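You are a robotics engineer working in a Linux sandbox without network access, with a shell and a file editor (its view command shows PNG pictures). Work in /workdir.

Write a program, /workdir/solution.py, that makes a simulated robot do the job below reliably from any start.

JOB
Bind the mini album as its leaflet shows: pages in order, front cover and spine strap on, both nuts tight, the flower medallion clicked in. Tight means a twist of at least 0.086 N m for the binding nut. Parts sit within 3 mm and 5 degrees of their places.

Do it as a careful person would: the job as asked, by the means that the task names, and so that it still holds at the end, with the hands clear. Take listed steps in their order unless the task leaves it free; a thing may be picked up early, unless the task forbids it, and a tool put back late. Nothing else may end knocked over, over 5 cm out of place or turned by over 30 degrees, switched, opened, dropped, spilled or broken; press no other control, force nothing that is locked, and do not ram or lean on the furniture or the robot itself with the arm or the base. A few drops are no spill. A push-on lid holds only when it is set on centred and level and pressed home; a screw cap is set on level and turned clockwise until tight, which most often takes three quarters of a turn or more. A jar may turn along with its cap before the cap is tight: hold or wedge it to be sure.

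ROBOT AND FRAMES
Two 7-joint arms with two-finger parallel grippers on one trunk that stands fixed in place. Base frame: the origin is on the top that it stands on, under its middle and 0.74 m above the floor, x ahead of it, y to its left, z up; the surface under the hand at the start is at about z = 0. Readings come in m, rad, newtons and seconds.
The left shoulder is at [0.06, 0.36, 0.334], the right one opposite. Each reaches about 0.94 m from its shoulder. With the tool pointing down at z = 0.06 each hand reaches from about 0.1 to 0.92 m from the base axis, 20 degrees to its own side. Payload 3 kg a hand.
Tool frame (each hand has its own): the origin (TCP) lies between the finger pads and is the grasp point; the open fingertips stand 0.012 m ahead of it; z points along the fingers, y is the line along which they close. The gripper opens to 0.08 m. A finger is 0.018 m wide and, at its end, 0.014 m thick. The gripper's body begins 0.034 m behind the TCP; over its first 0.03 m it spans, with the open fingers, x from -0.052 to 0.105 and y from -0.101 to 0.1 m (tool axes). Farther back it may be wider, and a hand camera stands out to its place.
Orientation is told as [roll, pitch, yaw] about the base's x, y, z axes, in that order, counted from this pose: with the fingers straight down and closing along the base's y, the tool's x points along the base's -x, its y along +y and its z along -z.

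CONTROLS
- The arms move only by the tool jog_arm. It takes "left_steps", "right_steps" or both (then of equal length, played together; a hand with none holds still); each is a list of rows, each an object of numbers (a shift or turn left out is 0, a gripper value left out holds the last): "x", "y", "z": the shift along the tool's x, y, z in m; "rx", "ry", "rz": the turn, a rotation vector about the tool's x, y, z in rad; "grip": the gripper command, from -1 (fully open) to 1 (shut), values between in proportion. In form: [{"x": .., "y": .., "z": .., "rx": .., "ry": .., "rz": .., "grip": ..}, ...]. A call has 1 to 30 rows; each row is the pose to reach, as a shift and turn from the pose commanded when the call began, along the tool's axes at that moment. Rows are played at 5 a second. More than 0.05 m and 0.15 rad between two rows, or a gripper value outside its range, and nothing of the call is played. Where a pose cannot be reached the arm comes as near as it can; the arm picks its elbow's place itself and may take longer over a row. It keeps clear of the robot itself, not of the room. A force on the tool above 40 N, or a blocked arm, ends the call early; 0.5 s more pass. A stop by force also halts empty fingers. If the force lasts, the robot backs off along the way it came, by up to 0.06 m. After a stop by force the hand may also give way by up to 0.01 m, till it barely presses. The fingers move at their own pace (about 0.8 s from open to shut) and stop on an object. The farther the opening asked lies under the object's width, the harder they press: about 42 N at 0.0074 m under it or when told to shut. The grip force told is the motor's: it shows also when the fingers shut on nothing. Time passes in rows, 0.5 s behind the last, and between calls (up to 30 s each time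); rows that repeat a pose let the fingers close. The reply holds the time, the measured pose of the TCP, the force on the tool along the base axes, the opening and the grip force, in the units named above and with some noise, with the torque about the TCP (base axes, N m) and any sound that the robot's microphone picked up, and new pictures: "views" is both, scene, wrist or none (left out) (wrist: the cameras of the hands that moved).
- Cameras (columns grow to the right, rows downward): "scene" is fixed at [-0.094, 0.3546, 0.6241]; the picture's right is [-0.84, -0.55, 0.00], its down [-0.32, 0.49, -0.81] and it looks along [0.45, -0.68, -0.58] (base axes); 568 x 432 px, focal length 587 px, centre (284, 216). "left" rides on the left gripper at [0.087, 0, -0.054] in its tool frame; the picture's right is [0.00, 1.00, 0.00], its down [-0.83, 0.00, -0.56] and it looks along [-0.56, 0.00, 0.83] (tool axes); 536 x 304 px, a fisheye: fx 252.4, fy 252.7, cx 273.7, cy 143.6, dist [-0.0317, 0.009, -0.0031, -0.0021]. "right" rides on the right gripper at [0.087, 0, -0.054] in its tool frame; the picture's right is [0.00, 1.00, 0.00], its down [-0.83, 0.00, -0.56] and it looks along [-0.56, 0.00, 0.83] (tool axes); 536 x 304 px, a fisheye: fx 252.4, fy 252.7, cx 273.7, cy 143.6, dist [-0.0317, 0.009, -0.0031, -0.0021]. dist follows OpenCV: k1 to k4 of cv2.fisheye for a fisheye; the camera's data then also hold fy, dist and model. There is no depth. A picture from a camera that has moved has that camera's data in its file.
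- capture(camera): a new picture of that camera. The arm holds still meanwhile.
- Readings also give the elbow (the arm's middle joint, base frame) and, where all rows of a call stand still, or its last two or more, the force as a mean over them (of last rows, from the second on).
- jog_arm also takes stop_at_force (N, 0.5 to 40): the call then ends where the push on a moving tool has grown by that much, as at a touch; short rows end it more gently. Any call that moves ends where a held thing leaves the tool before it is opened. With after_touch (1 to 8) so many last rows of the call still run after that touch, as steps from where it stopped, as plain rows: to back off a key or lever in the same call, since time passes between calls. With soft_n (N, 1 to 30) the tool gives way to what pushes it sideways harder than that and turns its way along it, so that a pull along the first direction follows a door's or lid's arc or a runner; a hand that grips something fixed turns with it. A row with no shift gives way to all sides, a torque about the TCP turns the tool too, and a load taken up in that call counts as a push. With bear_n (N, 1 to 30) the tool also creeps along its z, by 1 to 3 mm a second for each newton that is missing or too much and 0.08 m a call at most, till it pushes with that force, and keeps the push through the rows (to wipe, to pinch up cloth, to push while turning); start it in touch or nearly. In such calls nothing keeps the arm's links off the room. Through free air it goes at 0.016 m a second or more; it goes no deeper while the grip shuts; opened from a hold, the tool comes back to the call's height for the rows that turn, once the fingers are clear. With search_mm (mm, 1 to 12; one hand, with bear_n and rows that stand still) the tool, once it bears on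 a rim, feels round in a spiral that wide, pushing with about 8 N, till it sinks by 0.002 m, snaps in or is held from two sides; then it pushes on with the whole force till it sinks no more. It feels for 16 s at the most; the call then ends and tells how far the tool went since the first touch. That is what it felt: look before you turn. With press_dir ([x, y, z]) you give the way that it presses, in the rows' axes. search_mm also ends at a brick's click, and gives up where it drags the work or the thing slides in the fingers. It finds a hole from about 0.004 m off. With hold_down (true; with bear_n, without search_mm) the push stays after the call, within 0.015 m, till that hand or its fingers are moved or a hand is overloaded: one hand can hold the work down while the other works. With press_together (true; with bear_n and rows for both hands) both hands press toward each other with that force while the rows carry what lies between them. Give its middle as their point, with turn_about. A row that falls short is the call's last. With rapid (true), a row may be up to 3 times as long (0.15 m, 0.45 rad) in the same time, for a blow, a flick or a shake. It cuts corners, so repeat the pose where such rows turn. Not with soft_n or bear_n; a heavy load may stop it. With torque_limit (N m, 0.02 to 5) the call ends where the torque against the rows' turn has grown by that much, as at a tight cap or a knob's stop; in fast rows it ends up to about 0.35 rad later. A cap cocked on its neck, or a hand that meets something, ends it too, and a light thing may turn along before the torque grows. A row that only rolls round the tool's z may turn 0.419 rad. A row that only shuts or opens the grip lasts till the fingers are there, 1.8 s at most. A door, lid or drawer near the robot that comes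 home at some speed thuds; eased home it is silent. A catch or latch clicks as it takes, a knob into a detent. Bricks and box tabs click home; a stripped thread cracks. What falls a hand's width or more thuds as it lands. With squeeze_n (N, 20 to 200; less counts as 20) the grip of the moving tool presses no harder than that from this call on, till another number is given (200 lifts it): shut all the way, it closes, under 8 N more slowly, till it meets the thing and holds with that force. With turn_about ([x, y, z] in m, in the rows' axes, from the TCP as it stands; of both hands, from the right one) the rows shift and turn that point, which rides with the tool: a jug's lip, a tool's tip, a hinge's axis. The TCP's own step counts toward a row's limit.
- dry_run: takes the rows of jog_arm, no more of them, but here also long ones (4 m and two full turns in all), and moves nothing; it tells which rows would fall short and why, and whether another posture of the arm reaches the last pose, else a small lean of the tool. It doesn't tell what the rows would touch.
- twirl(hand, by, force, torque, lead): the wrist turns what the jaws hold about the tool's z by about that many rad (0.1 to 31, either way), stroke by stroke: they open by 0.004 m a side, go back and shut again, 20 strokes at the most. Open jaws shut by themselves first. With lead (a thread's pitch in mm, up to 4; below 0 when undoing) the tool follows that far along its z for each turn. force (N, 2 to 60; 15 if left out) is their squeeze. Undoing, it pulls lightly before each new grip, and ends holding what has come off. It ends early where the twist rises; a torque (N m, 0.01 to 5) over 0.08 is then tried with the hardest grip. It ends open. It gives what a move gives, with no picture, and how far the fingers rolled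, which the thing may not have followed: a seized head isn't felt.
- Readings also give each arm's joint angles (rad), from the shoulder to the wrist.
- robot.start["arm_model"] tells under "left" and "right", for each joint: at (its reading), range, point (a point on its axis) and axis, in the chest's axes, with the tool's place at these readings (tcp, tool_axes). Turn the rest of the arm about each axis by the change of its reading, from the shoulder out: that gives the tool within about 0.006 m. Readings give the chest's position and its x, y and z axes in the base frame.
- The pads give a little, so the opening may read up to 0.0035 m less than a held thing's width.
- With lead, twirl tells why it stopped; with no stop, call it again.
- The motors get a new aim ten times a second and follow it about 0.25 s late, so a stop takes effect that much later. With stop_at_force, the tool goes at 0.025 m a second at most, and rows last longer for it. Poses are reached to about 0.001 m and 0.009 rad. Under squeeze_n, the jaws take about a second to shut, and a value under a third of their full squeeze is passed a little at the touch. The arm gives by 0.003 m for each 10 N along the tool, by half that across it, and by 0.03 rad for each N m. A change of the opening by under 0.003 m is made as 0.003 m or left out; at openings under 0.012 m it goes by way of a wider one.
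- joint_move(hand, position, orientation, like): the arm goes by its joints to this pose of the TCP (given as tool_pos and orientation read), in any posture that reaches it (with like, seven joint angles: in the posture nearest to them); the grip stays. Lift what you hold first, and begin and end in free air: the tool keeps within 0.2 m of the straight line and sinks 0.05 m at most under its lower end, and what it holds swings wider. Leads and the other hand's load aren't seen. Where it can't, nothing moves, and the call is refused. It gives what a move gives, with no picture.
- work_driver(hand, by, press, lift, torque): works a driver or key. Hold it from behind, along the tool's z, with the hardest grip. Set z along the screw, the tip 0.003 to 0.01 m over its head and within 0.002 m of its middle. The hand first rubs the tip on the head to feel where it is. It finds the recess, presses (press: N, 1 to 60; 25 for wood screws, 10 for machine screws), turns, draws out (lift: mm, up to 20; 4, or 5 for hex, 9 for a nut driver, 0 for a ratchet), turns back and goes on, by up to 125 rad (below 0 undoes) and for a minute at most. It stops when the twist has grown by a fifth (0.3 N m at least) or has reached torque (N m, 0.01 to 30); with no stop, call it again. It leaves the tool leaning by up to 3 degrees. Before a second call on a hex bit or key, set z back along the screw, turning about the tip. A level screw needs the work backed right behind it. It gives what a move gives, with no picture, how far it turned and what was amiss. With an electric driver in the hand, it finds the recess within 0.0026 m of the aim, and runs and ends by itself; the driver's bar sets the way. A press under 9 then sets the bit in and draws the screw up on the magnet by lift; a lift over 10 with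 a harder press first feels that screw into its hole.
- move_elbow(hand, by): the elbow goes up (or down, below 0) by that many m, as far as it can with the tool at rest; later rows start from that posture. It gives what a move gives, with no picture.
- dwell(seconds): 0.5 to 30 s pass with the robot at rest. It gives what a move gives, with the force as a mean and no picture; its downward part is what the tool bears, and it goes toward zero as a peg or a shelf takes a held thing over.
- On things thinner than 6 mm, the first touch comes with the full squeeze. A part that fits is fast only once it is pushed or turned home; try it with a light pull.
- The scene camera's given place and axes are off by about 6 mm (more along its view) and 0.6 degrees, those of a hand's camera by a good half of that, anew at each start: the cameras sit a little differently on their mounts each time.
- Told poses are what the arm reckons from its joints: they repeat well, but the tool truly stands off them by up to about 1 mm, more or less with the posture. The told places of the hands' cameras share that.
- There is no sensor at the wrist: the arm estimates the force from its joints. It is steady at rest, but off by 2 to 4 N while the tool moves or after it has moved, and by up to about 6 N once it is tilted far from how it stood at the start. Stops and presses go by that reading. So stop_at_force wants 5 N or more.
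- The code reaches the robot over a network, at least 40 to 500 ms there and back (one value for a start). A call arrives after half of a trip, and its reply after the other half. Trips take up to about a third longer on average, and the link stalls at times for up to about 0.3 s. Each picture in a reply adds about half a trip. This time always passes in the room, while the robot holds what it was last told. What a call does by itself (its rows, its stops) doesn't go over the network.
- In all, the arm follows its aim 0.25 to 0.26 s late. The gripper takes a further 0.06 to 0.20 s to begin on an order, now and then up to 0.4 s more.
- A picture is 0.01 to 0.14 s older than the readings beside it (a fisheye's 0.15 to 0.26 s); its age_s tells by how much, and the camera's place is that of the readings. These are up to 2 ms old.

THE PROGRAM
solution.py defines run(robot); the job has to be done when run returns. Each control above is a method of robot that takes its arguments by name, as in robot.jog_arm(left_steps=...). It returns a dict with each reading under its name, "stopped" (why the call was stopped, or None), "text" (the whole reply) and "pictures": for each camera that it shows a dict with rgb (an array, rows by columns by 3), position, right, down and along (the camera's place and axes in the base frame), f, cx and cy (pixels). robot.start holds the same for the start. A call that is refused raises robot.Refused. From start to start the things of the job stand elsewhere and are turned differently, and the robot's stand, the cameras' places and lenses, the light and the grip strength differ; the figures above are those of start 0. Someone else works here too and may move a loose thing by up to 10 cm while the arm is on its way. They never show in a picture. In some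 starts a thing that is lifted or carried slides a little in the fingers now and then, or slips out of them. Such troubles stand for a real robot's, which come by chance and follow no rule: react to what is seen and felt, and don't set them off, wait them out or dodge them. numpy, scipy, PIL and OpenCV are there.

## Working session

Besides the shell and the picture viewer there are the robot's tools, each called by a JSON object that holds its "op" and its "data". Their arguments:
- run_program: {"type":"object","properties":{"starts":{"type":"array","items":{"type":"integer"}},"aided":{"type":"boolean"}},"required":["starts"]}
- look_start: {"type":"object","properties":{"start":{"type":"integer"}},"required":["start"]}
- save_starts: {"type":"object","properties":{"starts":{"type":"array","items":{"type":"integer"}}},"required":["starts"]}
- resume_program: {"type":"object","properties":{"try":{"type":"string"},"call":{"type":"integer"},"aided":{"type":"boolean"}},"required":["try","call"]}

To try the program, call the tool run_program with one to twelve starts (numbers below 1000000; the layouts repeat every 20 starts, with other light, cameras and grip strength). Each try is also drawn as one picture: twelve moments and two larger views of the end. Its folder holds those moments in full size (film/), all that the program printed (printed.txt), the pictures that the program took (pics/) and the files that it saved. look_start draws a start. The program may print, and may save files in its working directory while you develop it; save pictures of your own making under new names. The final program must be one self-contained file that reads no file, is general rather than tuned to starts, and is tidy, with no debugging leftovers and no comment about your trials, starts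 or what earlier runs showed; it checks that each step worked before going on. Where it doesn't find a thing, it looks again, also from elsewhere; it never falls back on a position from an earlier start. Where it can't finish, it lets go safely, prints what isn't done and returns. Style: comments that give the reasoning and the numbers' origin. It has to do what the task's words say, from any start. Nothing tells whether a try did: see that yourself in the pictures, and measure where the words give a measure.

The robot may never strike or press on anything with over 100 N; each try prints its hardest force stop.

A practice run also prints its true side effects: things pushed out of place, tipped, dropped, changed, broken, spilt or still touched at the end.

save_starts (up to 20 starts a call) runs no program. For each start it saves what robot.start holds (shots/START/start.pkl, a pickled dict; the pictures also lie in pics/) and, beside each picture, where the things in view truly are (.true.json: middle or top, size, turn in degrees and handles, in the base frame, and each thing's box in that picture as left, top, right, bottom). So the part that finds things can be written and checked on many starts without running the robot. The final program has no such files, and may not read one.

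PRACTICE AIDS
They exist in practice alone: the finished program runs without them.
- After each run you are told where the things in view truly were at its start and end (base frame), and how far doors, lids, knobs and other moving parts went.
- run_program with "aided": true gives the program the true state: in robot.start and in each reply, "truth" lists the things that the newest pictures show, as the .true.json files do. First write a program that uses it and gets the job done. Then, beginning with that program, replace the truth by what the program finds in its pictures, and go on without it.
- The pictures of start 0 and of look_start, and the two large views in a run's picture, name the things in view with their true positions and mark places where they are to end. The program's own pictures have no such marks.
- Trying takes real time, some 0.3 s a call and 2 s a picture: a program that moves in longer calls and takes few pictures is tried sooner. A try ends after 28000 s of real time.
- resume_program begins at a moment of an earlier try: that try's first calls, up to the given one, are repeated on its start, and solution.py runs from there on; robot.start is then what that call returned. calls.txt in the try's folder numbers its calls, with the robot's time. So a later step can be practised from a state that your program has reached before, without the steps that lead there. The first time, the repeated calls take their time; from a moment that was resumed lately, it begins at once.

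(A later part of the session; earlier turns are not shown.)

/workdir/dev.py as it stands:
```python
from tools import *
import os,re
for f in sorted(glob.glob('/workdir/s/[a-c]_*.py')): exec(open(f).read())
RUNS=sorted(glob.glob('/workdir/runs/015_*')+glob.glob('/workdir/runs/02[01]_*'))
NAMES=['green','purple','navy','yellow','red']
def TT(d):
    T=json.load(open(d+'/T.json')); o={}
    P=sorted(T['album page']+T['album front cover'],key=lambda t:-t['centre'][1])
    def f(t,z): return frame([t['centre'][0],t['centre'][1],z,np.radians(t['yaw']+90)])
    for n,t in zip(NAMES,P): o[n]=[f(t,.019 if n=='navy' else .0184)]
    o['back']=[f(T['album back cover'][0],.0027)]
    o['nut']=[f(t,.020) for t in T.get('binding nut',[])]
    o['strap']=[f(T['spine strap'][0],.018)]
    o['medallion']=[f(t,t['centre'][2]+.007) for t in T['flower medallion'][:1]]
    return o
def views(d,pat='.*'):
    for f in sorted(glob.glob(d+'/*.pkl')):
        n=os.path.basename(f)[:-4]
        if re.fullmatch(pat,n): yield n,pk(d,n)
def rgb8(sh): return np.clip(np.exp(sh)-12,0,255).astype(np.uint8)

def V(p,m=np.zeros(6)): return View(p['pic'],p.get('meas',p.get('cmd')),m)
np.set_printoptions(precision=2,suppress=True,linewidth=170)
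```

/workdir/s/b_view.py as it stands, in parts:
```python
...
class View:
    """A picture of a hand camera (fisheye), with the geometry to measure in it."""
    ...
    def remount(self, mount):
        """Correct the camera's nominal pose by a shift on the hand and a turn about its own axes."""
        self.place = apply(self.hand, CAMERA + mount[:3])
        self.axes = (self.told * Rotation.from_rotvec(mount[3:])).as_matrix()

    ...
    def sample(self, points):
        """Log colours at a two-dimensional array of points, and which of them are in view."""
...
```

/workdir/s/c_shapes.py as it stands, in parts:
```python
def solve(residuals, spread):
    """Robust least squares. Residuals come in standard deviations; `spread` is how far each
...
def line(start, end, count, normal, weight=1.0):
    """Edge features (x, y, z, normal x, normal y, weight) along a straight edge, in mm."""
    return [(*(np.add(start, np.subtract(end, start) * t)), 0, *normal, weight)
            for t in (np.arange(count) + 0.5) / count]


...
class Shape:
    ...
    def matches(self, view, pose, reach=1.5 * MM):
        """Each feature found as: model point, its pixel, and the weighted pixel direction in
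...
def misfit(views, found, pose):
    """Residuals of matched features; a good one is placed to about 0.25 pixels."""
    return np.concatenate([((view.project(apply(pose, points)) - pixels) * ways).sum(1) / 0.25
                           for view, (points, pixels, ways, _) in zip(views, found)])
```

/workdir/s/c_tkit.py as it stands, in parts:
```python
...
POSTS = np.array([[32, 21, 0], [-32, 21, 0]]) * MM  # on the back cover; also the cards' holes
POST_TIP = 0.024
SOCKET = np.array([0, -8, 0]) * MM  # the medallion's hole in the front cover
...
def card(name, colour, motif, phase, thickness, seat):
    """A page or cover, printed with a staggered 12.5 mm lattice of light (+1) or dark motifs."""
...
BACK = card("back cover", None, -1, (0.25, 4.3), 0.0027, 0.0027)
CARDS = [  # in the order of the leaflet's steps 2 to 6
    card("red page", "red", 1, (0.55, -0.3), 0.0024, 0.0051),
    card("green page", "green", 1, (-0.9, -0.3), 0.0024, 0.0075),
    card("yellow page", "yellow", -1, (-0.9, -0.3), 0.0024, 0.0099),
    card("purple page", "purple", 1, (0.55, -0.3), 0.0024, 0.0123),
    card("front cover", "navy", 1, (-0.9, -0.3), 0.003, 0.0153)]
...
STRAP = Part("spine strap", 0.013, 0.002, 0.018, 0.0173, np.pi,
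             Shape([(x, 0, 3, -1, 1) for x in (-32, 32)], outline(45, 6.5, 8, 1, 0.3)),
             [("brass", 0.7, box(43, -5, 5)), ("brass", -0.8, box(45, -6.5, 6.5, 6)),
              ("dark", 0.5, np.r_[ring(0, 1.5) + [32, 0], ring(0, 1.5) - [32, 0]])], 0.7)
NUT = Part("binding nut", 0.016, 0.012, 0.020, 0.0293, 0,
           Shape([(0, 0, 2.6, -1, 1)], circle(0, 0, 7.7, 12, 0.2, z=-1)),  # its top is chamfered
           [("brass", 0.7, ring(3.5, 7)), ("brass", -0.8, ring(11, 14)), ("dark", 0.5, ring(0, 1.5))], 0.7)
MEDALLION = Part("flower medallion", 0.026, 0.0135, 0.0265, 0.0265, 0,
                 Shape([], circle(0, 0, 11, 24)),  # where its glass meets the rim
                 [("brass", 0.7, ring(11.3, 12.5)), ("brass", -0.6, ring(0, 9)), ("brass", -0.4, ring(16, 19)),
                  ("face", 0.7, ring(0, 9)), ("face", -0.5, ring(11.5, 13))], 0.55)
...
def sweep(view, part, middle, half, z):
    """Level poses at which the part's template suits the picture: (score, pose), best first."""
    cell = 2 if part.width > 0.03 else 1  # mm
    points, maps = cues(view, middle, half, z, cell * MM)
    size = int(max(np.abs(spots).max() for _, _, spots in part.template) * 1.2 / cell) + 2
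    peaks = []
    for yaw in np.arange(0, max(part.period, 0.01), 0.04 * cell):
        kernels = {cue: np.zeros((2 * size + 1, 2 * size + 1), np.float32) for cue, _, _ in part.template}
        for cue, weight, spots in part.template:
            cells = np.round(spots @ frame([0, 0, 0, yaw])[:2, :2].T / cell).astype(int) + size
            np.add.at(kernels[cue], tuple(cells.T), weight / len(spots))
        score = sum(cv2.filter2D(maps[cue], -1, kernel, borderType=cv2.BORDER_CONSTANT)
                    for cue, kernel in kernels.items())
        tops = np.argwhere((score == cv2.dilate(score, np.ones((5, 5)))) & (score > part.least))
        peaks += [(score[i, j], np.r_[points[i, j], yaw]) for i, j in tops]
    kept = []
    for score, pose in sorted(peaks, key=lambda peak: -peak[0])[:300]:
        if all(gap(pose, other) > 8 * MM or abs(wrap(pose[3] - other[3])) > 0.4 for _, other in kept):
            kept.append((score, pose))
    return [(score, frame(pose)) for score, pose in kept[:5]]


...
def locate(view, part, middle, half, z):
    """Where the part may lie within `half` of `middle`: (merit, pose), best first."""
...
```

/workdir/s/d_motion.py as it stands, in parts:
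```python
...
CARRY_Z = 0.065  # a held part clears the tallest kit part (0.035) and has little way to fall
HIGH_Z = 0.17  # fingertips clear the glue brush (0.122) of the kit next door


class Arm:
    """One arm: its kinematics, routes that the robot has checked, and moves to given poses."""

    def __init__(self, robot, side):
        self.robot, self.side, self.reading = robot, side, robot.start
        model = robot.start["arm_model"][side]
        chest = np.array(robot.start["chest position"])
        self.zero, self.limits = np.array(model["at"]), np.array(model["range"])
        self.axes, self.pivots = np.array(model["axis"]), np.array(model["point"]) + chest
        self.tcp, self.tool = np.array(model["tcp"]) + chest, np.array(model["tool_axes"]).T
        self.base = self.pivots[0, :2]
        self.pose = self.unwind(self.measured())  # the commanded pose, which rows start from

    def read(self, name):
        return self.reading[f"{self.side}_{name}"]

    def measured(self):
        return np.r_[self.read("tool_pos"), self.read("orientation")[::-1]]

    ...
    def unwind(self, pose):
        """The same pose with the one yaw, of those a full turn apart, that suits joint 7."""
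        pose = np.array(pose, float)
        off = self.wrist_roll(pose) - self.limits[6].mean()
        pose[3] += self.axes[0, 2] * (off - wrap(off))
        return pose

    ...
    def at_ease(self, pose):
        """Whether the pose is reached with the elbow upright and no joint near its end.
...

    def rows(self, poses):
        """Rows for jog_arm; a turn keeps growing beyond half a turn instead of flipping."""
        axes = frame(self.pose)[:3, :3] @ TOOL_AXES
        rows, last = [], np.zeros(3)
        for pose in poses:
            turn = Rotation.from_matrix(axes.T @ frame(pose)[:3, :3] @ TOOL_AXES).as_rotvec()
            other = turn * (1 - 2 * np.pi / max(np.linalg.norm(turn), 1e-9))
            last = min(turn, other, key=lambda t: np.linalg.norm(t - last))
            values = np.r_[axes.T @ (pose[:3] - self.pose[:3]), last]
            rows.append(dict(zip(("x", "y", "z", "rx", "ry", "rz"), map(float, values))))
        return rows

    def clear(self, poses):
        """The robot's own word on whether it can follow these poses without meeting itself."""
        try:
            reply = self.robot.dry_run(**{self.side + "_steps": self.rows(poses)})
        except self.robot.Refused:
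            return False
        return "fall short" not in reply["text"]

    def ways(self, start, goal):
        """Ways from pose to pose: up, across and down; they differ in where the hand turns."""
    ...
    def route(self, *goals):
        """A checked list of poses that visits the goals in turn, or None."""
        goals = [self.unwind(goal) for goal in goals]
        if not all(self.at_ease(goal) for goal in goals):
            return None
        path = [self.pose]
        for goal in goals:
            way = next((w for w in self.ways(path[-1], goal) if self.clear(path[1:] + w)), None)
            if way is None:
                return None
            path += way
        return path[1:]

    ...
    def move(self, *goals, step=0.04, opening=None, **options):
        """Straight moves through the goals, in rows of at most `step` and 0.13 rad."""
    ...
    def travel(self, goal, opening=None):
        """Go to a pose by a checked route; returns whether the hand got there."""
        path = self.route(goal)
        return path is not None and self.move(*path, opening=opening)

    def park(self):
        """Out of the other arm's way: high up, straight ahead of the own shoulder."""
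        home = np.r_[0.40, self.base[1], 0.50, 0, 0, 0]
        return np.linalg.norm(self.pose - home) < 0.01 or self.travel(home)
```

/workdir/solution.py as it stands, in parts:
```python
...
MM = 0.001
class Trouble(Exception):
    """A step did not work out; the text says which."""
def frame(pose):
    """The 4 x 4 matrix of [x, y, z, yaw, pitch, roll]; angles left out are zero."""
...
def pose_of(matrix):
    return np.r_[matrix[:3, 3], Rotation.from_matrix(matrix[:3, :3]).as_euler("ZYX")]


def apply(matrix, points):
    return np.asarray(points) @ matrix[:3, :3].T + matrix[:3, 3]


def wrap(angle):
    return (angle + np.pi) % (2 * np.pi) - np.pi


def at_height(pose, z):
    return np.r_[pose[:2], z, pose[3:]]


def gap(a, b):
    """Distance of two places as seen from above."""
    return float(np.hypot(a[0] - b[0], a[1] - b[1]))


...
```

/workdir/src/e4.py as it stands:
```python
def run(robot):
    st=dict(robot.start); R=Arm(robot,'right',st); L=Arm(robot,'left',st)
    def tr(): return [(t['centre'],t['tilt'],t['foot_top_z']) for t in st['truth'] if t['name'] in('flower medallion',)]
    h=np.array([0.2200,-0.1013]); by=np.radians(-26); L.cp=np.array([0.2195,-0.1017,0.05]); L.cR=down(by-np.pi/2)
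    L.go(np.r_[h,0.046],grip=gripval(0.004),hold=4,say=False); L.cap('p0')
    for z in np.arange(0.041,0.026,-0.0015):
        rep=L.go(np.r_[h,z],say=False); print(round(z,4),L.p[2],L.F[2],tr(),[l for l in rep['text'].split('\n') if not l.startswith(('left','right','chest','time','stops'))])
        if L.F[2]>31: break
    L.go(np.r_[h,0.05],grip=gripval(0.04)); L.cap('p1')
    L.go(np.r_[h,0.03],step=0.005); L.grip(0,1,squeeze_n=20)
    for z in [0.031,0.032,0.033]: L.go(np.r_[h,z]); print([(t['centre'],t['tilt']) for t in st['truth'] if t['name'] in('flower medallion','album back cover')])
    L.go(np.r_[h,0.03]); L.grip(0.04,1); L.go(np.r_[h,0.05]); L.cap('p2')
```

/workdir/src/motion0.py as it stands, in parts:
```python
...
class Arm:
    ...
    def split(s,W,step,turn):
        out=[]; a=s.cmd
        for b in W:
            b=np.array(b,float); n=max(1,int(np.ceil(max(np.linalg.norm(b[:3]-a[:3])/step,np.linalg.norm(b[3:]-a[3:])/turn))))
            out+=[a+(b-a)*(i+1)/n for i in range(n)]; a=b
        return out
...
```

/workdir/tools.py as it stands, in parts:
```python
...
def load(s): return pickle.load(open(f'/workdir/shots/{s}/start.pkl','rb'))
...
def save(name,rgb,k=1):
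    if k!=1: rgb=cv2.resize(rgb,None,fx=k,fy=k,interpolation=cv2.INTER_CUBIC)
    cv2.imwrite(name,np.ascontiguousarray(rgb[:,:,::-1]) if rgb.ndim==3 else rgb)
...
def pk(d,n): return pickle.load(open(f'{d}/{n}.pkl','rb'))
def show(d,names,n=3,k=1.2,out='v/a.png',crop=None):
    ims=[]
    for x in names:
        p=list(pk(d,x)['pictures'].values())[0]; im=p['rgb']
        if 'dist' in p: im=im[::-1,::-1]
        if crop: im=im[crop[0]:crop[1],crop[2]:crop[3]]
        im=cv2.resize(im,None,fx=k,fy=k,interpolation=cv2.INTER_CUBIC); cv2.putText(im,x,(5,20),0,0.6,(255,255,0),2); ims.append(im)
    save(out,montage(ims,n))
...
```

```bash
cd /workdir && python - <<'E'
s=open('s/c_tkit.py').read()
s=s.replace("for score, pose in kept[:5]]","for score, pose in kept[:4] if score > kept[0][0] - 0.4]")
open('s/c_tkit.py','w').write(s)
s=open('s/d_motion.py').read()
s=s.replace('''HIGH_Z = 0.17  # fingertips clear the glue brush (0.122) of the kit next door
''','''HIGH_Z = 0.17  # fingertips clear the glue brush (0.122) of the kit next door
TIPS = 0.012  # the fingertips stand this far ahead of the TCP
# Lowest corners of the camera and of the gripper's body, from the robot's data sheet.
BODY = np.array([[-0.105, 0, 0.042], [-0.05, 0.05, 0.04], [-0.05, -0.05, 0.04],
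                 [0, 0.1, 0.034], [0, -0.1, 0.034], [0.052, 0, 0.034]])
''')
s=s.replace('''        self.base = self.pivots[0, :2]
''','''        self.base = self.pivots[0, :2]
        self.row = None  # frame of the leftmost card on the rails, once it has been seen
''')
s=s.replace('''    def rows(self, poses):''','''    def has_room(self, pose):
        """Whether the hand keeps clear of the robot's mast and bases and of the tall things."""
        body, wrist = apply(frame(pose), BODY), apply(frame(pose), [0, 0, 0.27])
        other = self.base * [1, -1]
        if gap(wrist, other) < 0.21 or gap(pose, (0, 0)) < 0.11:
            return False
        # The radii are those at which the robot refuses a move, plus 5 mm.
        for centre, radius in (((0, 0), 0.04), (self.base, 0.115), (other, 0.115)):
            if pose[2] < HIGH_Z and min(gap(point, centre) for point in body) < radius:
                return False
        if self.row is None:
            return True
        # The leaflet leans away from 0.074 beyond the cards' middles, by 27 degrees. The glue
        # brush stands from 0.1 left of the row.
        x, y, _ = apply(np.linalg.inv(self.row), body).T
        z = body[:, 2]
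        return bool(np.all((x < 0.06 + 0.5 * z) & ((y < 0.085) | (x < -0.01) | (z > 0.135))))

    def can(self, *poses):
        return all(self.has_room(pose) and self.at_ease(self.unwind(pose)) for pose in poses)

    def rows(self, poses):''')
s=s.replace('''        if not all(self.at_ease(goal) for goal in goals):
            return None''','''        if not self.can(*goals):
            return None''')
s=s.replace('''if self.clear(path[1:] + w)), None)''','''
                        if self.can(*w[1:]) and self.clear(path[1:] + w)), None)''').replace("for w in self.ways(path[-1], goal) \n","for w in self.ways(path[-1], goal)\n")
open('s/d_motion.py','w').write(s)
E
cat > s/e_hand.py <<'E'


class Hand(Arm):
    """An arm with its camera and gripper."""

    def __init__(self, robot, side):
        super().__init__(robot, side)
        self.mount = np.zeros(6)  # the camera's error on its mount; see calibrate
        self.load = None  # the part in the fingers
        self.held = None  # and its pose in the hand's frame

    def look(self):
        # A picture is up to 0.26 s old, so the arm has to be at rest for a moment first.
        self.reading = self.robot.dwell(seconds=0.5)
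        return View(self.robot.capture(camera=self.side)["pictures"][self.side], self.measured(), self.mount)

    def calibrate(self, sightings):
        """Find the mount at which each card stays in one place, level and at its known height.

        `sightings` maps a card to a list of (view, pose).
        """
        cards = [(frame(np.r_[pose_of(seen[0][1])[:2], part.rest, pose_of(seen[0][1])[3]]),
                  [view for view, _ in seen], [part.shape.matches(view, pose) for view, pose in seen])
                 for part, seen in sightings.items()]
        views = {view for _, seen_in, _ in cards for view in seen_in}

        def residuals(x):
            for view in views:
                view.remount(x[:6])
            return np.concatenate([misfit(seen_in, found, pose @ frame(change))
                                   for (pose, seen_in, found), change in zip(cards, x[6:].reshape(-1, 4))])

        # The data sheet puts the mount's error at some 4 mm and 6 mrad.
        self.mount = solve(residuals, [0.004] * 3 + [0.006] * 3 + [0.02, 0.02, 0.0001, 0.1] * len(cards))[:6]

    def approach(self, goal, *lifts):
        """Come down in steps to the last of these heights over the goal.

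        Joint friction leaves the hand up to 0.7 mm off, much the same while it keeps moving one
        way, so each step makes up for the error of the one before.
        """
        bias = np.zeros(6)
        for lift in lifts:
            aim = self.unwind(at_height(goal, goal[2] + lift))
            if not self.move(aim - bias, step=0.015, stop_at_force=TOUCH):
                raise Trouble("the hand met something on its way down")
            bias += wrap(self.measured() - aim)
        return self.unwind(goal) - bias

    def rise(self, z=CARRY_Z):
        if self.pose[2] < z:
            self.move(at_height(self.pose, min(z, self.pose[2] + 0.012)), step=0.004)
            self.move(at_height(self.pose, z), step=0.02)

    def shut(self, squeeze):
        """Close the fingers; returns their opening."""
        self.jog([self.pose] * 4, [0], squeeze_n=squeeze)
        return self.read("opening")

    def open(self, width):
        self.jog([self.pose] * 2, [width])
        self.load = None
E
sed -i 's/^TIPS = 0.012 .*/&\nTOUCH = 8  # N; the force reading is off by up to 4 N in motion/' s/d_motion.py
cat > s/f_job.py <<'E'

# ----------------------------------------------------------------------------------------- job

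PAGE_GRIP = -0.02  # cards are held on the side of the robot, away from the leaflet and the brush
# TCP over a part's top while it is held. The fingertips then end 5 mm under the top of a flat
# part, and 3.5 mm over a nut's foot, which lets it be set on a post beside the strap's ridge.
OVER = {NUT: 0.0035, MEDALLION: 0.007, STRAP: 0.0075}


def opening_for(part):
    return part.width + 0.014


def grasps(part):
    """Poses of the hand in the frame of a part that it holds, the plainest first."""
    over = OVER.get(part, 0.007)
    if part.period > np.pi:
        return [frame([PAGE_GRIP, 0, over])]
    if part.period:
        return [frame([0, 0, over, yaw]) for yaw in (0, np.pi)]
    # A pitched finger reaches lower with the corner of its 18 mm wide end.
    return [frame([0, 0, over + TIPS * (np.cos(pitch) - 1) + 0.009 * abs(np.sin(pitch)), yaw, pitch])
            for pitch in (0, -0.25, 0.3, 0.55) for yaw in np.arange(24) * np.pi / 12]


def level(pose, z):
    """The frame at the same place and yaw, level and at height z."""
    x, y, _, yaw, _, _ = pose_of(pose)
    return frame([x, y, z, yaw])


def hover(pose):
    return at_height(pose, max(CARRY_Z, pose[2] + 0.04))


class Job:
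    def __init__(self, robot):
        self.robot = robot
        self.hands = self.left, self.right = Hand(robot, "left"), Hand(robot, "right")
        self.leads = {}  # for each loose part: where it may lie, likeliest first
        self.album = None  # the album's frame, on the table
        self.top = BACK  # the card that lies uppermost on it
        self.views = []

    def go(self, hand, pose, opening=None):
        other = self.right if hand is self.left else self.left
        if not (other.park() and hand.travel(pose, opening)):
            raise Trouble(f"the {hand.side} hand finds no way to {np.round(pose[:4], 2).tolist()}")

    # ----- finding things

    def views_from(self, hand, poses):
        views = []
        for pose in poses:
            try:
                self.go(hand, np.r_[pose, 0], 0.08)
                views.append(hand.look())
            except Trouble as trouble:
                print("Skipping a viewpoint:", trouble)
        return views

    @staticmethod
    def scan(views, part, z):
        """Sightings of a part in wide views: (merit, view, pose), best first."""
        return sorted(((merit, view, pose) for view in views
                       for merit, pose in locate(view, part, (0.3, view.place[1]), (0.24, 0.3), z)),
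                      key=lambda sighting: -sighting[0])

    def first_look(self, hand, poses):
        """Look round with one hand, and calibrate its camera on the cards that it sees."""
        views, sightings = self.views_from(hand, poses), {}
        for part in [BACK] + CARDS:
            seen = [(view, pose) for merit, view, pose in self.scan(views, part, part.rest) if merit > 1.8]
            seen = [(view, pose) for view, pose in seen if self.same(pose, seen[0][1])]
            if seen:
                sightings[part] = seen
        if not sightings:
            raise Trouble(f"the {hand.side} camera sees no card")
        hand.calibrate(sightings)
        for view in views:
            view.remount(hand.mount)
        self.views += views
        for part, ((view, pose), *_) in sightings.items():
            self.leads.setdefault(part, [part.shape.fit([view], pose, LOOSE)[0]])

    @staticmethod
    def same(a, b):
        return gap(a[:2, 3], b[:2, 3]) < 0.011 and abs(pose_of(np.linalg.inv(a) @ b)[3]) < 0.1

    def survey(self):
        for hand in self.hands:
            hand.park()
        self.first_look(self.left, [(0.30, 0.06, 0.2, 0, 0.5), (0.35, 0, 0.18, 0, 0.15), (0.35, -0.25, 0.18, 0, 0.15),
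                                    (0.29, -0.27, 0.2, 0, 0.5), (0.28, -0.1, 0.2, 0, 0.5), (0.29, -0.15, 0.19, -1.5, 0.2),
                                    (0.22, -0.12, 0.19, -2.7, 0.2)])
        row = sorted((self.leads[part][0] for part in CARDS if part in self.leads), key=lambda pose: pose[1, 3])
        for hand in self.hands:
            hand.row = row[-1]
        y = row[0][1, 3]
        self.first_look(self.right, [(0.33, y + 0.06, 0.2, 0, 0.5), (0.35, y + 0.16, 0.18, 0, 0.15),
                                     (0.33, y + 0.28, 0.19, 0, 0.35), (0.3, y + 0.3, 0.19, 1.4, 0.2)])
        self.album = level(self.leads.pop(BACK)[0], 0)
        for part in (STRAP, MEDALLION, NUT):
            leads = []
            for _, _, pose in self.scan(self.views, part, part.rest):
                if all(gap(pose[:2, 3], other[:2, 3]) > 0.012 for other in leads):
                    leads.append(pose)
            self.leads[part] = leads[:4]

    def see_album(self, view):
        found = locate(view, self.top, self.album[:2, 3], (0.16, 0.16), self.top.seat)
        if not found or found[0][0] < 1.6:
            raise Trouble("the album is not where it was")
        pose, _ = self.top.shape.fit([view], level(found[0][1], self.top.seat), [0.005, 0.005, 0.0003, 0.1, 0.002, 0.002])
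        moved = gap(pose[:2, 3], self.album[:2, 3]) > 0.015
        self.album = level(pose, 0)
        return moved

    def lookout(self, yaw):
        """From here the camera sees the whole album from under a held card."""
        return np.r_[apply(frame(np.r_[self.album[:3, 3], yaw]), [0.027, 0, 0.085]), yaw, 0, 0]

    def seat(self, part):
        place = {STRAP: POSTS.mean(0), MEDALLION: SOCKET}.get(part, np.zeros(3))
        return self.album @ frame(np.r_[place[:2], part.seat])

    # ----- picking up

    def pick(self, hand, part, grasp):
        pose = self.leads[part][0]
        self.go(hand, hover(pose_of(pose @ grasp)), opening_for(part))
        found = locate(hand.look(), part, pose[:2, 3], (0.15, 0.15), pose[2, 3])
        if not found:
            raise Trouble(f"the {part.name} is not where it was")
        seen = found[0][1]
        if part.period < 4:
            turn = pose_of(np.linalg.inv(seen) @ pose)[3]
            seen = seen @ frame([0, 0, 0, np.round(turn / part.period) * part.period if part.period else turn])
        self.leads[part][0] = seen
        if gap(seen[:2, 3], pose[:2, 3]) > 0.015:
            raise Trouble(f"the {part.name} has been moved")
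        goal = pose_of(level(seen, seen[2, 3]) @ grasp)
        hand.approach(goal, 0.02, 0.008, 0)
        if abs(hand.shut(20) + MM - part.width) > 0.003:
            hand.open(opening_for(part))
            hand.rise()
            raise Trouble(f"the fingers missed the {part.name}")
        hand.load, hand.held = part, np.linalg.inv(frame(hand.measured())) @ seen
        self.check_load(hand, hand.look())
        hand.rise()

    def check_load(self, hand, view):
        """Measure the part in the fingers anew; returns how far it has shifted."""
        part = hand.load
        spread = LOOSE if part.width > 0.03 else [0.001, 0.003, 0.0003, 0.05, 0.005, 0.005]
        pose, share = part.shape.fit([view], view.hand @ hand.held, spread)
        held = np.linalg.inv(view.hand) @ pose
        shift = np.linalg.norm(apply(held, POSTS) - apply(hand.held, POSTS), axis=1).max()
        hand.held = held
        return shift

    # ----- pages, cover and strap

    def thread(self, hand):
        part = hand.load
        yaw = pose_of(self.seat(part) @ np.linalg.inv(hand.held))[3]
        self.go(hand, self.lookout(yaw))
        view = hand.look()
        self.check_load(hand, view)
        if self.see_album(view):
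            raise Trouble("the album has been moved")
        goal = pose_of(self.seat(part) @ np.linalg.inv(hand.held))
        entry = POST_TIP + 0.002 + part.thickness - part.seat
        goal = hand.approach(goal, entry + 0.025, entry + 0.012, entry + 0.005, entry)
        self.check_load(hand, hand.look())
        z = max(part.seat - part.thickness + 0.002, 0.0095) + TIPS
        ok = hand.move(at_height(goal, z), step=0.0015, stop_at_force=TOUCH)
        if self.check_load(hand, hand.look()) > 0.0015 or not ok:
            hand.rise()
            raise Trouble(f"the {part.name} missed the posts")
        hand.open(opening_for(part))
        hand.rise()
        if part in CARDS:
            self.top = part

    def options(self, part):
        return [(hand, grasp) for hand in self.hands for grasp in grasps(part)
                if hand.can(pose_of(self.leads[part][0] @ grasp), pose_of(self.seat(part) @ grasp))]

    def stack(self, part):
        hand, grasp = self.options(part)[0]
        self.pick(hand, part, grasp)
        self.thread(hand)


LOOSE = [0.005, 0.005, 0.004, 0.1, 0.02, 0.02]
E
cat > s/y_debug.py <<'E'

# ---- debugging only
import pickle, json, time, os
LOG=open('log.txt','w')
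def log(*a): print(*a,file=LOG,flush=True)
def mm(x): return np.round(np.asarray(x)*1000,1).tolist()
TRUTH={}; COUNT=[0]
def tnote(rep):
    seen={}
    for t in rep.get('truth') or []: seen.setdefault(t['name'],[]).append(t)
    TRUTH.update(seen)
def tshow(*names): return [(n[:12],t['centre'],t['yaw']+90,t['tilt']) for n in names for t in TRUTH.get(n,[])]
def _look(self):
    self.reading=self.robot.dwell(seconds=0.5)
    rep=self.robot.capture(camera=self.side); tnote(rep); COUNT[0]+=1
    pickle.dump(dict(pic=rep['pictures'][self.side],truth=rep.get('truth'),cmd=self.pose,side=self.side,meas=self.measured(),mount=self.mount,held=self.held,load=self.load and self.load.name),open('v%03d.pkl'%COUNT[0],'wb'))
    log('  v%03d'%COUNT[0],'t%.0f'%self.reading['time'],self.side,mm(self.measured()),'q3 %.2f'%self.read('joint angles')[2],'open',self.read('opening'),'F',self.read('contact_force'))
    return View(rep['pictures'][self.side],self.measured(),self.mount)
Hand.look=_look
def spy(cls,name,show):
    f=getattr(cls,name)
    def g(self,*a,**k):
        r=f(self,*a,**k); log(name,*show(self,r,*a)); return r
    setattr(cls,name,g)
spy(Hand,'calibrate',lambda s,r,a:(mm(s.mount),{p.name[:3]:len(v) for p,v in a.items()}))
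spy(Job,'check_load',lambda s,r,h,v:(h.load and h.load.name,mm(pose_of(h.held)),mm(r or 0)))
spy(Job,'see_album',lambda s,r,*a:(mm(pose_of(s.album)[[0,1,3]]),r,tshow('album back cover')))
_jog=Arm.jog
def jog(self,poses,grips=None,**o):
    r=_jog(self,poses,grips,**o)
    extra=[l for l in self.reading['text'].split('\n') if not l.startswith(('left_','right_','chest','time','stops'))]
    if not r or extra: log('  JOG',r,self.reading['stopped'],mm(poses[-1]),mm(self.measured()),extra)
    return r
Arm.jog=jog
E
cat > s/z_1.py <<'E'

def run(robot):
    tnote(robot.start); J=Job(robot); t=time.time(); J.survey(); log('cpu',time.time()-t)
    for p,l in J.leads.items(): log(p.name,[mm(pose_of(x)[:4]) for x in l])
    log(mm(pose_of(J.album)),TRUTH)
    for part in CARDS+[STRAP]:
        J.stack(part)
        J.go(J.left,J.lookout(pose_of(J.album)[3])); J.see_album(J.left.look())
E
cat > mk.sh <<'E'
#!/bin/bash
# mk.sh [z-script]: debugging build
cat s/[a-g]_*.py s/y_debug.py $1 > solution.py && python -m py_compile solution.py
E
chmod +x mk.sh; ./mk.sh s/z_1.py
```

```text
(no output)
```

{"op": "run_program", "data": {"starts": [30], "aided": true}}

```text
start 30: the program crashed; ended at 165 s after 92 calls; force stops 0; side effects: page board is still touched; picture: runs/024_start30/film.png
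truly, at the start (base frame, m): album back cover middle [0.259, -0.169, 0.012], turned -88.0 degrees; album page middle [0.409, -0.333, 0.017], turned -90.0 degrees; album page middle [0.409, 0.019, 0.017], turned -90.0 degrees; album page middle [0.409, -0.245, 0.017], turned -90.0 degrees; album page middle [0.409, -0.069, 0.017], turned -90.0 degrees; album front cover middle [0.409, -0.157, 0.018], turned -90.0 degrees; spine strap middle [0.263, -0.023, 0.021], turned -69.0 degrees; binding nut middle [0.214, -0.291, 0.014], turned 121.0 degrees; binding nut middle [0.24, -0.334, 0.014], turned 121.0 degrees; flower medallion middle [0.281, -0.07, 0.02], turned -69.0 degrees; brush glue middle [0.445, 0.12, 0.068], turned -90.0 degrees; navy card back middle [0.452, 0.19, 0.019], turned -90.0 degrees; album leaflet middle [0.609, -0.24, 0.133], turned -87.0 degrees; charm leaflet middle [0.634, 0.36, 0.133], turned -90.0 degrees; inked core middle [0.38, 0.12, 0.02], turned -90.0 degrees; nut board middle [0.227, -0.313, 0.004], turned -59.0 degrees
truly, at the end (base frame, m): album back cover middle [0.259, -0.169, 0.012], turned -88.0 degrees; album page middle [0.259, -0.169, 0.004], turned -88.0 degrees; album page middle [0.409, 0.018, 0.017], turned -90.0 degrees; album page middle [0.409, -0.246, 0.017], turned -90.0 degrees; album page middle [0.409, -0.07, 0.017], turned -90.0 degrees; album front cover middle [0.409, -0.158, 0.017], turned -90.0 degrees; spine strap middle [0.263, -0.023, 0.021], turned -69.0 degrees; binding nut middle [0.214, -0.291, 0.014], turned 121.0 degrees; binding nut middle [0.24, -0.334, 0.014], turned 121.0 degrees; flower medallion middle [0.281, -0.07, 0.02], turned -69.0 degrees; inked core middle [0.38, 0.12, 0.02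], turned -90.0 degrees; brush glue middle [0.445, 0.12, 0.068], turned -90.0 degrees; right layer board middle [0.375, 0.155, 0.022], turned -90.0 degrees; glass cabochon middle [0.3, 0.12, 0.018], turned -90.0 degrees; trim board middle [0.272, -0.048, 0.008], turned -69.0 degrees; picture disc middle [0.38, 0.19, 0.019], turned -90.0 degrees
Traceback (most recent call last):
  File "solution.py", line 863, in run
    J.stack(part)
    ~~~~~~~^^^^^^
  File "solution.py", line 818, in stack
    self.pick(hand, part, grasp)
    ~~~~~~~~~^^^^^^^^^^^^^^^^^^^
  File "solution.py", line 769, in pick
    hand.approach(goal, 0.02, 0.008, 0)
    ~~~~~~~~~~~~~^^^^^^^^^^^^^^^^^^^^^^
  File "solution.py", line 610, in approach
    raise Trouble("the hand met something on its way down")
<run_path>.Trouble: the hand met something on its way down
```

```bash
cd /workdir; cat runs/024*/log.txt | cut -c1-230
```

```text
  JOG True None [400.0, 359.9, 500.0, 0.0, 0.0, 0.0] [399.4, 359.9, 500.1, 0.0, 0.0, -2.0] ["left joints allow a turn about the tool's z of: [4.887, -3.316]"]
  JOG True None [400.0, -360.1, 500.0, 0.0, 0.0, 0.0] [399.9, -360.0, 499.7, 2.0, -2.0, 0.0] ["right joints allow a turn about the tool's z of: [3.316, -4.887]"]
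  JOG True None [300.0, 60.0, 200.0, 0.0, 500.0, 0.0] [299.5, 59.9, 199.8, 0.0, 500.0, 0.0] ["left joints allow a turn about the tool's z of: [4.014, -1.571]"]
  v001 t10 left [299.8, 60.2, 200.0, 0.0, 500.0, -2.0] q3 0.28 open 0.08 F [0.9, -1.9, -0.8]
  JOG True None [350.0, 0.0, 180.0, -0.0, 150.0, 0.0] [350.3, -0.6, 179.7, 2.0, 150.0, -2.0] ["left joints allow a turn about the tool's z of: [4.363, -1.222]"]
  v002 t13 left [350.3, -0.5, 179.8, 2.0, 150.0, -2.0] q3 0.36 open 0.08 F [0.7, -0.4, -0.7]
  JOG True None [350.0, -250.0, 180.0, 0.0, 150.0, 0.0] [350.2, -250.6, 179.5, 2.0, 150.0, -2.0] ["left joints allow a turn about the tool's z of: [5.236, -1.047]"]
  v003 t17 left [350.2, -250.2, 179.5, 2.0, 150.0, -2.0] q3 0.37 open 0.08 F [1.8, -1.3, -0.2]
  JOG True None [290.0, -270.0, 200.0, 0.0, 500.0, 0.0] [290.3, -270.2, 200.7, -2.0, 501.0, -3.0] ["left joints allow a turn about the tool's z of: [5.236, -1.047]"]
  v004 t20 left [290.4, -270.1, 200.5, -2.0, 501.0, -2.0] q3 0.49 open 0.08 F [-0.1, -0.5, 1.1]
  JOG True None [280.0, -100.0, 200.0, -0.0, 500.0, 0.0] [280.2, -100.5, 199.7, -2.0, 501.0, -2.0] ["left joints allow a turn about the tool's z of: [5.411, -1.222]"]
  v005 t24 left [280.2, -100.6, 199.8, -2.0, 501.0, -2.0] q3 0.53 open 0.08 F [-0.2, 0.6, -1.0]
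  JOG True None [290.0, -150.0, 190.0, -1500.0, 200.0, 0.0] [290.0, -150.8, 189.7, -1501.0, 202.0, 2.0] ["left joints allow a turn about the tool's z of: [3.84, -2.269]"]
  v006 t29 left [290.0, -150.8, 189.8, -1501.0, 202.0, 2.0] q3 0.62 open 0.08 F [0.4, 0.3, -0.3]
  JOG True None [220.0, -120.0, 190.0, -2700.0, 200.0, 0.0] [220.5, -120.6, 190.4, -2700.0, 201.0, 2.0] ["left joints allow a turn about the tool's z of: [2.967, -3.142]"]
  v007 t33 left [220.5, -120.6, 190.5, -2700.0, 203.0, 2.0] q3 0.80 open 0.08 F [0.2, 0.3, 1.7]
calibrate [4.8, -0.5, 0.1, -0.4, 1.7, -0.0] {'bac': 4, 'red': 4, 'gre': 4, 'yel': 5, 'pur': 4, 'fro': 4}
  JOG True None [400.0, 359.9, 500.0, 0.0, 0.0, 0.0] [400.1, 359.9, 500.1, 0.0, -2.0, 0.0] ["left joints allow a turn about the tool's z of: [4.887, -3.316]"]
  JOG True None [400.0, 359.9, 500.0, 0.0, 0.0, 0.0] [400.1, 359.5, 499.9, -2.0, -2.0, 0.0] ["left joints allow a turn about the tool's z of: [4.887, -3.316]"]
  JOG True None [330.0, -273.6, 200.0, -0.0, 500.0, 0.0] [329.4, -273.3, 199.8, -2.0, 501.0, -5.0] ["right joints allow a turn about the tool's z of: [2.618, -3.84]"]
  v008 t71 right [329.3, -273.4, 199.8, -4.0, 499.0, -5.0] q3 0.45 open 0.08 F [0.3, 2.5, -0.9]
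  JOG True None [350.0, -173.6, 180.0, -0.0, 150.0, 0.0] [349.8, -173.4, 180.0, -2.0, 152.0, 2.0] ["right joints allow a turn about the tool's z of: [2.269, -4.189]"]
  v009 t74 right [349.8, -173.5, 180.0, -2.0, 152.0, 2.0] q3 0.63 open 0.08 F [-0.3, 1.1, -2.1]
  JOG True None [330.0, -53.6, 190.0, -0.0, 350.0, 0.0] [330.5, -53.6, 189.9, -4.0, 351.0, -4.0] ["right joints allow a turn about the tool's z of: [1.571, -4.189]"]
  v010 t77 right [330.3, -53.4, 190.0, -4.0, 351.0, -4.0] q3 0.80 open 0.08 F [0.1, 1.4, -1.5]
  JOG True None [300.0, -33.6, 190.0, 1400.0, 200.0, 0.0] [299.9, -33.6, 189.8, 1400.0, 201.0, 2.0] ["right joints allow a turn about the tool's z of: [3.142, -3.142]"]
  v011 t82 right [299.9, -33.6, 189.8, 1400.0, 201.0, 2.0] q3 0.83 open 0.08 F [0.9, 0.9, -0.8]
calibrate [2.6, 0.1, 0.2, -4.6, -0.0, 2.8] {'bac': 1, 'red': 3, 'gre': 4, 'yel': 3, 'pur': 3, 'fro': 2}
cpu 111.39016485214233
red page [[408.8, -333.6, 17.2, -2.7]]
green page [[409.1, 18.8, 18.1, -3.0]]
yellow page [[408.9, -245.9, 17.7, 0.0]]
purple page [[409.0, -68.9, 17.8, -2.6]]
front cover [[409.0, -157.7, 18.4, -5.1]]
spine strap [[263.6, -23.7, 18.0, 362.8], [408.7, -312.8, 18.0, 3134.5], [277.3, -17.5, 18.0, 355.2], [249.1, -29.0, 18.0, 351.2]]
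flower medallion [[282.4, -70.1, 26.5, -111.3]]
binding nut [[213.8, -290.9, 20.0, -0.0], [240.6, -333.2, 20.0, -0.0], [377.0, -137.0, 20.0, -0.0], [456.8, 181.2, 20.0, -0.0]]
[258.6, -169.4, 0.0, 25.4, 0.0, 0.0] {'album back cover': [{'name': 'album back cover', 'centre': [0.259, -0.169, 0.012], 'size': [0.058, 0.1, 0.024], 'yaw': -88.0, 'tilt': 0, 'foot_top_z': [0.0, 0.024]}], 'album page': [{'name': 
  JOG True None [400.0, -360.1, 500.0, 0.0, 0.0, 0.0] [400.3, -360.3, 499.6, 3.0, 0.0, -2.0] ["right joints allow a turn about the tool's z of: [3.316, -4.887]"]
  JOG True None [388.8, -333.6, 65.0, -2.7, -3.6, -0.8] [388.7, -334.2, 65.3, -2.0, -2.0, 0.0] ["left joints allow a turn about the tool's z of: [5.061, -1.047]"]
  v012 t123 left [389.0, -334.0, 65.5, -2.0, -2.0, 0.0] q3 0.59 open 0.0719 F [1.4, -1.2, -0.6]
  JOG True None [388.7, -332.9, 45.2, -4.1, 0.0, 0.0] [388.9, -333.6, 45.1, -2.0, -2.0, 0.0] ["left joints allow a turn about the tool's z of: [5.061, -1.047]"]
  JOG True None [388.6, -332.1, 33.3, -6.2, 2.0, 0.0] [388.6, -333.0, 33.1, -2.0, -2.0, 0.0] ["left joints allow a turn about the tool's z of: [5.061, -1.047]"]
  JOG True None [388.7, -332.0, 25.5, -8.3, 4.0, 0.0] [388.9, -333.2, 28.5, -5.0, 3.0, 0.0] ["left joints allow a turn about the tool's z of: [5.061, -1.047]"]
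  JOG True None [388.7, -332.0, 25.5, -8.3, 4.0, 0.0] [389.2, -333.3, 28.5, -3.0, 0.0, 0.0] ["left joints allow a turn about the tool's z of: [5.061, -1.047]"]
  v013 t131 left [389.2, -333.3, 28.5, -3.0, 0.0, 0.0] q3 0.56 open 0.057 F [-1.0, -2.1, 5.2]
check_load red page [19.9, 0.3, -10.0, -2.7, 1.1, 2.7] 0.6
  JOG True None [388.7, -332.0, 37.5, -8.3, 4.0, 0.0] [389.0, -332.7, 37.0, -5.0, 0.0, 0.0] ["left joints allow a turn about the tool's z of: [5.061, -1.047]"]
  JOG True None [388.7, -332.0, 65.0, -8.3, 4.0, 0.0] [389.2, -332.4, 64.5, -3.0, 0.0, 0.0] ["left joints allow a turn about the tool's z of: [5.061, -1.047]"]
  JOG True None [285.6, -168.7, 85.0, 28.1, 0.0, 0.0] [286.3, -169.2, 85.3, 26.0, -4.0, -2.0] ["left joints allow a turn about the tool's z of: [5.585, -1.396]"]
  v014 t137 left [286.3, -169.2, 85.2, 26.0, -4.0, -2.0] q3 0.68 open 0.057 F [1.3, -0.8, 0.1]
check_load red page [20.0, 0.5, -11.7, -1.3, 55.9, 1.7] 3.5
see_album [258.9, -168.7, 25.6] False [('album back c', [0.259, -0.169, 0.012], 2.0, 0)]
  JOG True None [238.3, -169.8, 64.0, 27.0, -55.9, -1.7] [238.9, -170.5, 64.1, 28.0, -52.0, -5.0] ["left joints allow a turn about the tool's z of: [5.585, -1.222]"]
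  JOG True None [237.7, -169.0, 50.9, 25.9, -59.8, 1.5] [238.3, -169.5, 51.0, 28.0, -59.0, -2.0] ["left joints allow a turn about the tool's z of: [5.585, -1.222]"]
  JOG True None [237.7, -169.3, 43.9, 24.9, -56.8, 1.8] [238.3, -170.1, 43.9, 28.0, -59.0, -2.0] ["left joints allow a turn about the tool's z of: [5.585, -1.222]"]
  JOG True None [237.7, -169.0, 39.0, 23.8, -53.7, 2.0] [238.4, -170.2, 38.8, 28.0, -56.0, 7.0] ["left joints allow a turn about the tool's z of: [5.585, -1.222]"]
  v015 t145 left [238.0, -170.0, 38.9, 28.0, -56.0, 5.0] q3 0.58 open 0.057 F [0.9, 0.0, 0.8]
check_load red page [19.9, 0.5, -11.8, -2.9, 57.5, 0.6] 0.2
  JOG True None [237.7, -168.5, 21.5, 22.8, -53.6, -6.7] [238.0, -169.5, 20.9, 26.0, -52.0, -2.0] ["left joints allow a turn about the tool's z of: [5.585, -1.396]"]
  v016 t150 left [238.1, -169.5, 21.0, 26.0, -52.0, -2.0] q3 0.54 open 0.057 F [0.7, 0.3, 0.8]
check_load red page [20.0, 0.5, -11.6, -1.1, 55.8, 1.1] 0.3
  JOG True None [237.7, -168.5, 21.5, 22.8, -53.6, -6.7] [238.1, -169.4, 21.0, 28.0, -58.0, -11.0] ["left joints allow a turn about the tool's z of: [5.585, -1.396]"]
  JOG True None [237.7, -168.5, 33.5, 22.8, -53.6, -6.7] [237.8, -169.5, 33.4, 26.0, -57.0, -10.0] ["left joints allow a turn about the tool's z of: [5.585, -1.396]"]
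  JOG True None [237.7, -168.5, 65.0, 22.8, -53.6, -6.7] [238.1, -169.2, 64.7, 28.0, -58.0, -11.0] ["left joints allow a turn about the tool's z of: [5.585, -1.222]"]
  JOG True None [285.9, -168.0, 85.0, 25.6, 0.0, 0.0] [286.4, -168.5, 84.5, 23.0, -2.0, 2.0] ["left joints allow a turn about the tool's z of: [5.585, -1.396]"]
  v017 t157 left [286.4, -168.5, 84.5, 24.0, -2.0, 2.0] q3 0.69 open 0.0719 F [-1.3, -1.7, 0.0]
see_album [258.7, -168.4, 26.1] False [('album back c', [0.259, -0.169, 0.012], 2.0, 0)]
  JOG True None [389.1, 18.8, 65.1, -3.0, -0.1, -2.0] [389.2, 18.5, 65.2, 0.0, -2.0, -5.0] ["left joints allow a turn about the tool's z of: [5.236, -2.094]"]
  v018 t161 left [389.1, 18.5, 65.3, 0.0, -2.0, -5.0] q3 0.66 open 0.0719 F [0.7, -0.7, -0.2]
  JOG True None [389.7, 18.6, 44.7, -3.3, 0.0, 0.0] [389.5, 18.2, 45.0, -2.0, -2.0, -5.0] ["left joints allow a turn about the tool's z of: [5.236, -2.094]"]
  JOG True None [389.9, 18.9, 32.4, -4.5, 2.0, 5.0] [389.7, 18.0, 32.2, -2.0, 3.0, 4.0] ["left joints allow a turn about the tool's z of: [5.236, -2.094]"]
  JOG False stopped in row 2 (left hand): the force on the tool changed by as much as was asked; the commanded pose now lies on the row's line, as far along as the tool got [389.9, 19.5, 24.9, -5.8, -1.0, 1.0] [390.4, 18.5, 28.3, 
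```

```bash
cd /workdir && python - <<'E'
from dev import *
d='runs/024_start30'
p=pk(d,'v018'); v=V(p,p['mount'])
P=frame([.4091,.0188,.016,-.003])
g=np.dstack([*np.meshgrid(np.arange(.07,-.07,-.0002),np.arange(.09,-.09,-.0002),indexing='ij'),np.zeros((701,900))[:700]]) if 0 else None
xs=np.arange(350,-350,-1)*.0002; ys=np.arange(450,-450,-1)*.0002
X,Y=np.meshgrid(xs,ys,indexing='ij'); g=np.dstack([X,Y,0*X])
im=rgb8(v.sample(apply(P,g))[0]).copy()
for x in range(-60,61,10): cv2.line(im,(880,350-5*x),(900,350-5*x),(255,255,0)); cv2.putText(im,str(x),(845,355-5*x),0,.4,(255,255,0))
save('v/a.png',im)
E
```

```text
(no output)
```

View /workdir/v/a.png

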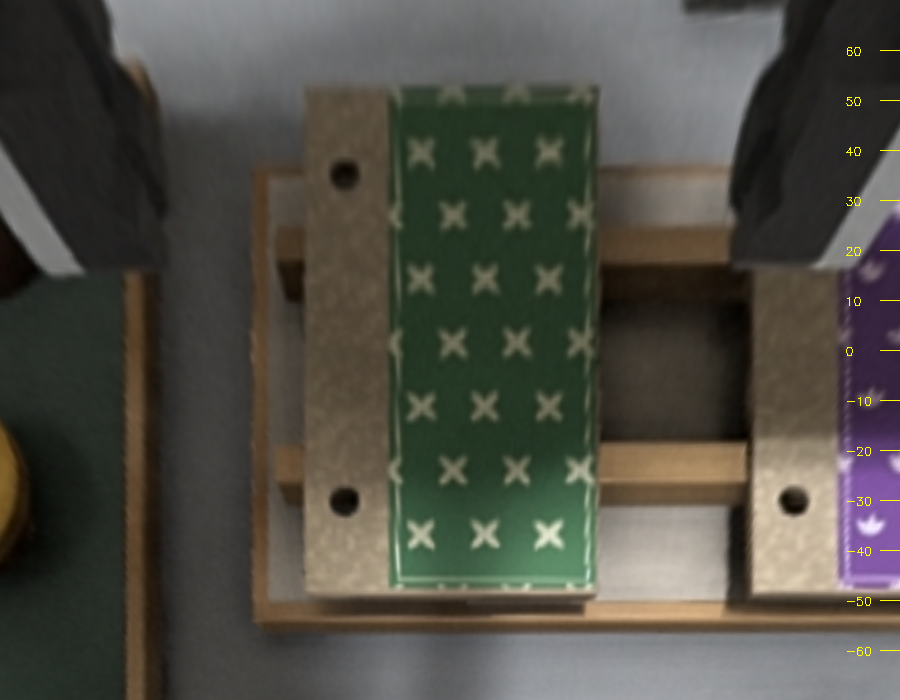

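```bash
cd /workdir && python - <<'E'
s=open('s/f_job.py').read()
s=s.replace("PAGE_GRIP = -0.02  # cards are held on the side of the robot, away from the leaflet and the brush","PAGE_GRIP = -0.004  # between the rails (0.018 from a card's middle), a little away from the brush")
s=s.replace("[0.027, 0, 0.085]","[0.038, 0, 0.095]")
open('s/f_job.py','w').write(s)
s=open('s/d_motion.py').read()
s=s.replace("(x < -0.01)","(x < 0.003)")
open('s/d_motion.py','w').write(s)
s=open('s/y_debug.py').read()
s=s.replace("('left_','right_','chest','time','stops')","('left','right','chest','time','stops')")
open('s/y_debug.py','w').write(s)
E
./mk.sh s/z_1.py
```

```text
(no output)
```

{"op": "run_program", "data": {"starts": [30], "aided": true}}

```text
start 30: the program crashed; ended at 136 s after 69 calls; force stops 0; side effects: album page red is still touched; picture: runs/025_start30/film.png
truly, at the start (base frame, m): album back cover middle [0.259, -0.169, 0.012], turned -88.0 degrees; album page middle [0.409, -0.333, 0.017], turned -90.0 degrees; album page middle [0.409, 0.019, 0.017], turned -90.0 degrees; album page middle [0.409, -0.245, 0.017], turned -90.0 degrees; album page middle [0.409, -0.069, 0.017], turned -90.0 degrees; album front cover middle [0.409, -0.157, 0.018], turned -90.0 degrees; spine strap middle [0.263, -0.023, 0.021], turned -69.0 degrees; binding nut middle [0.214, -0.291, 0.014], turned 121.0 degrees; binding nut middle [0.24, -0.334, 0.014], turned 121.0 degrees; flower medallion middle [0.281, -0.07, 0.02], turned -69.0 degrees; brush glue middle [0.445, 0.12, 0.068], turned -90.0 degrees; navy card back middle [0.452, 0.19, 0.019], turned -90.0 degrees; album leaflet middle [0.609, -0.24, 0.133], turned -87.0 degrees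; charm leaflet middle [0.634, 0.36, 0.133], turned -90.0 degrees; inked core middle [0.38, 0.12, 0.02], turned -90.0 degrees; nut board middle [0.227, -0.313, 0.004], turned -59.0 degrees
truly, at the end (base frame, m): album back cover middle [0.259, -0.169, 0.012], turned -88.0 degrees; album page middle [0.301, -0.169, 0.087], turned -88.0 degrees; album page middle [0.409, 0.019, 0.017], turned -90.0 degrees; album page middle [0.409, -0.245, 0.017], turned -90.0 degrees; album page middle [0.409, -0.069, 0.017], turned -90.0 degrees; album front cover middle [0.409, -0.157, 0.018], turned -90.0 degrees; spine strap middle [0.263, -0.023, 0.021], turned -69.0 degrees; binding nut middle [0.214, -0.291, 0.014], turned 121.0 degrees; binding nut middle [0.24, -0.334, 0.014], turned 121.0 degrees; flower medallion middle [0.281, -0.07, 0.02], turned -69.0 degrees; page board middle [0.409, -0.157, 0.008], turned -90.0 degrees; trim board middle [0.272, -0.048, 0.008], turned -69.0 degrees; nut board middle [0.227, -0.313, 0.004], turned -59.0 degrees; glass cabochon middle [0.3, 0.12, 0.018], turned -90.0 degrees; inked core middle [0.38, 0.12, 0.02], turned -90.0 degrees; album leaflet middle [0.609, -0.24, 0.133], turned -87.0 degrees
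Traceback (most recent call last):
  File "solution.py", line 863, in run
    J.stack(part)
    ~~~~~~~^^^^^^
  File "solution.py", line 819, in stack
    self.thread(hand)
    ~~~~~~~~~~~^^^^^^
  File "solution.py", line 796, in thread
    if self.see_album(view):
       ~~~~~~~~~~~~~~^^^^^^
  File "solution.py", line 845, in g
    r=f(self,*a,**k); log(name,*show(self,r,*a)); return r
  File "solution.py", line 739, in see_album
    raise Trouble("the album is not where it was")
<run_path>.Trouble: the album is not where it was
```

```bash
cd /workdir; tail -n +24 runs/025*/log.txt | cut -c1-200
```

```text
  v012 t122 left [404.9, -334.0, 65.4, 0.0, -7.0, 0.0] q3 0.55 open 0.0719 F [-0.1, -0.8, 1.3]
  v013 t130 left [404.8, -333.2, 25.0, -2.0, 2.0, 5.0] q3 0.55 open 0.057 F [0.9, -1.2, -1.2]
check_load red page [4.2, 0.5, -6.7, -0.9, -0.8, -7.1] 0.4
  v014 t136 left [296.9, -168.9, 95.0, 24.0, 2.0, 3.0] q3 0.71 open 0.057 F [0.2, -2.1, 0.2]
check_load red page [4.2, 0.7, -6.5, 0.9, -1.0, -6.5] 0.3
```

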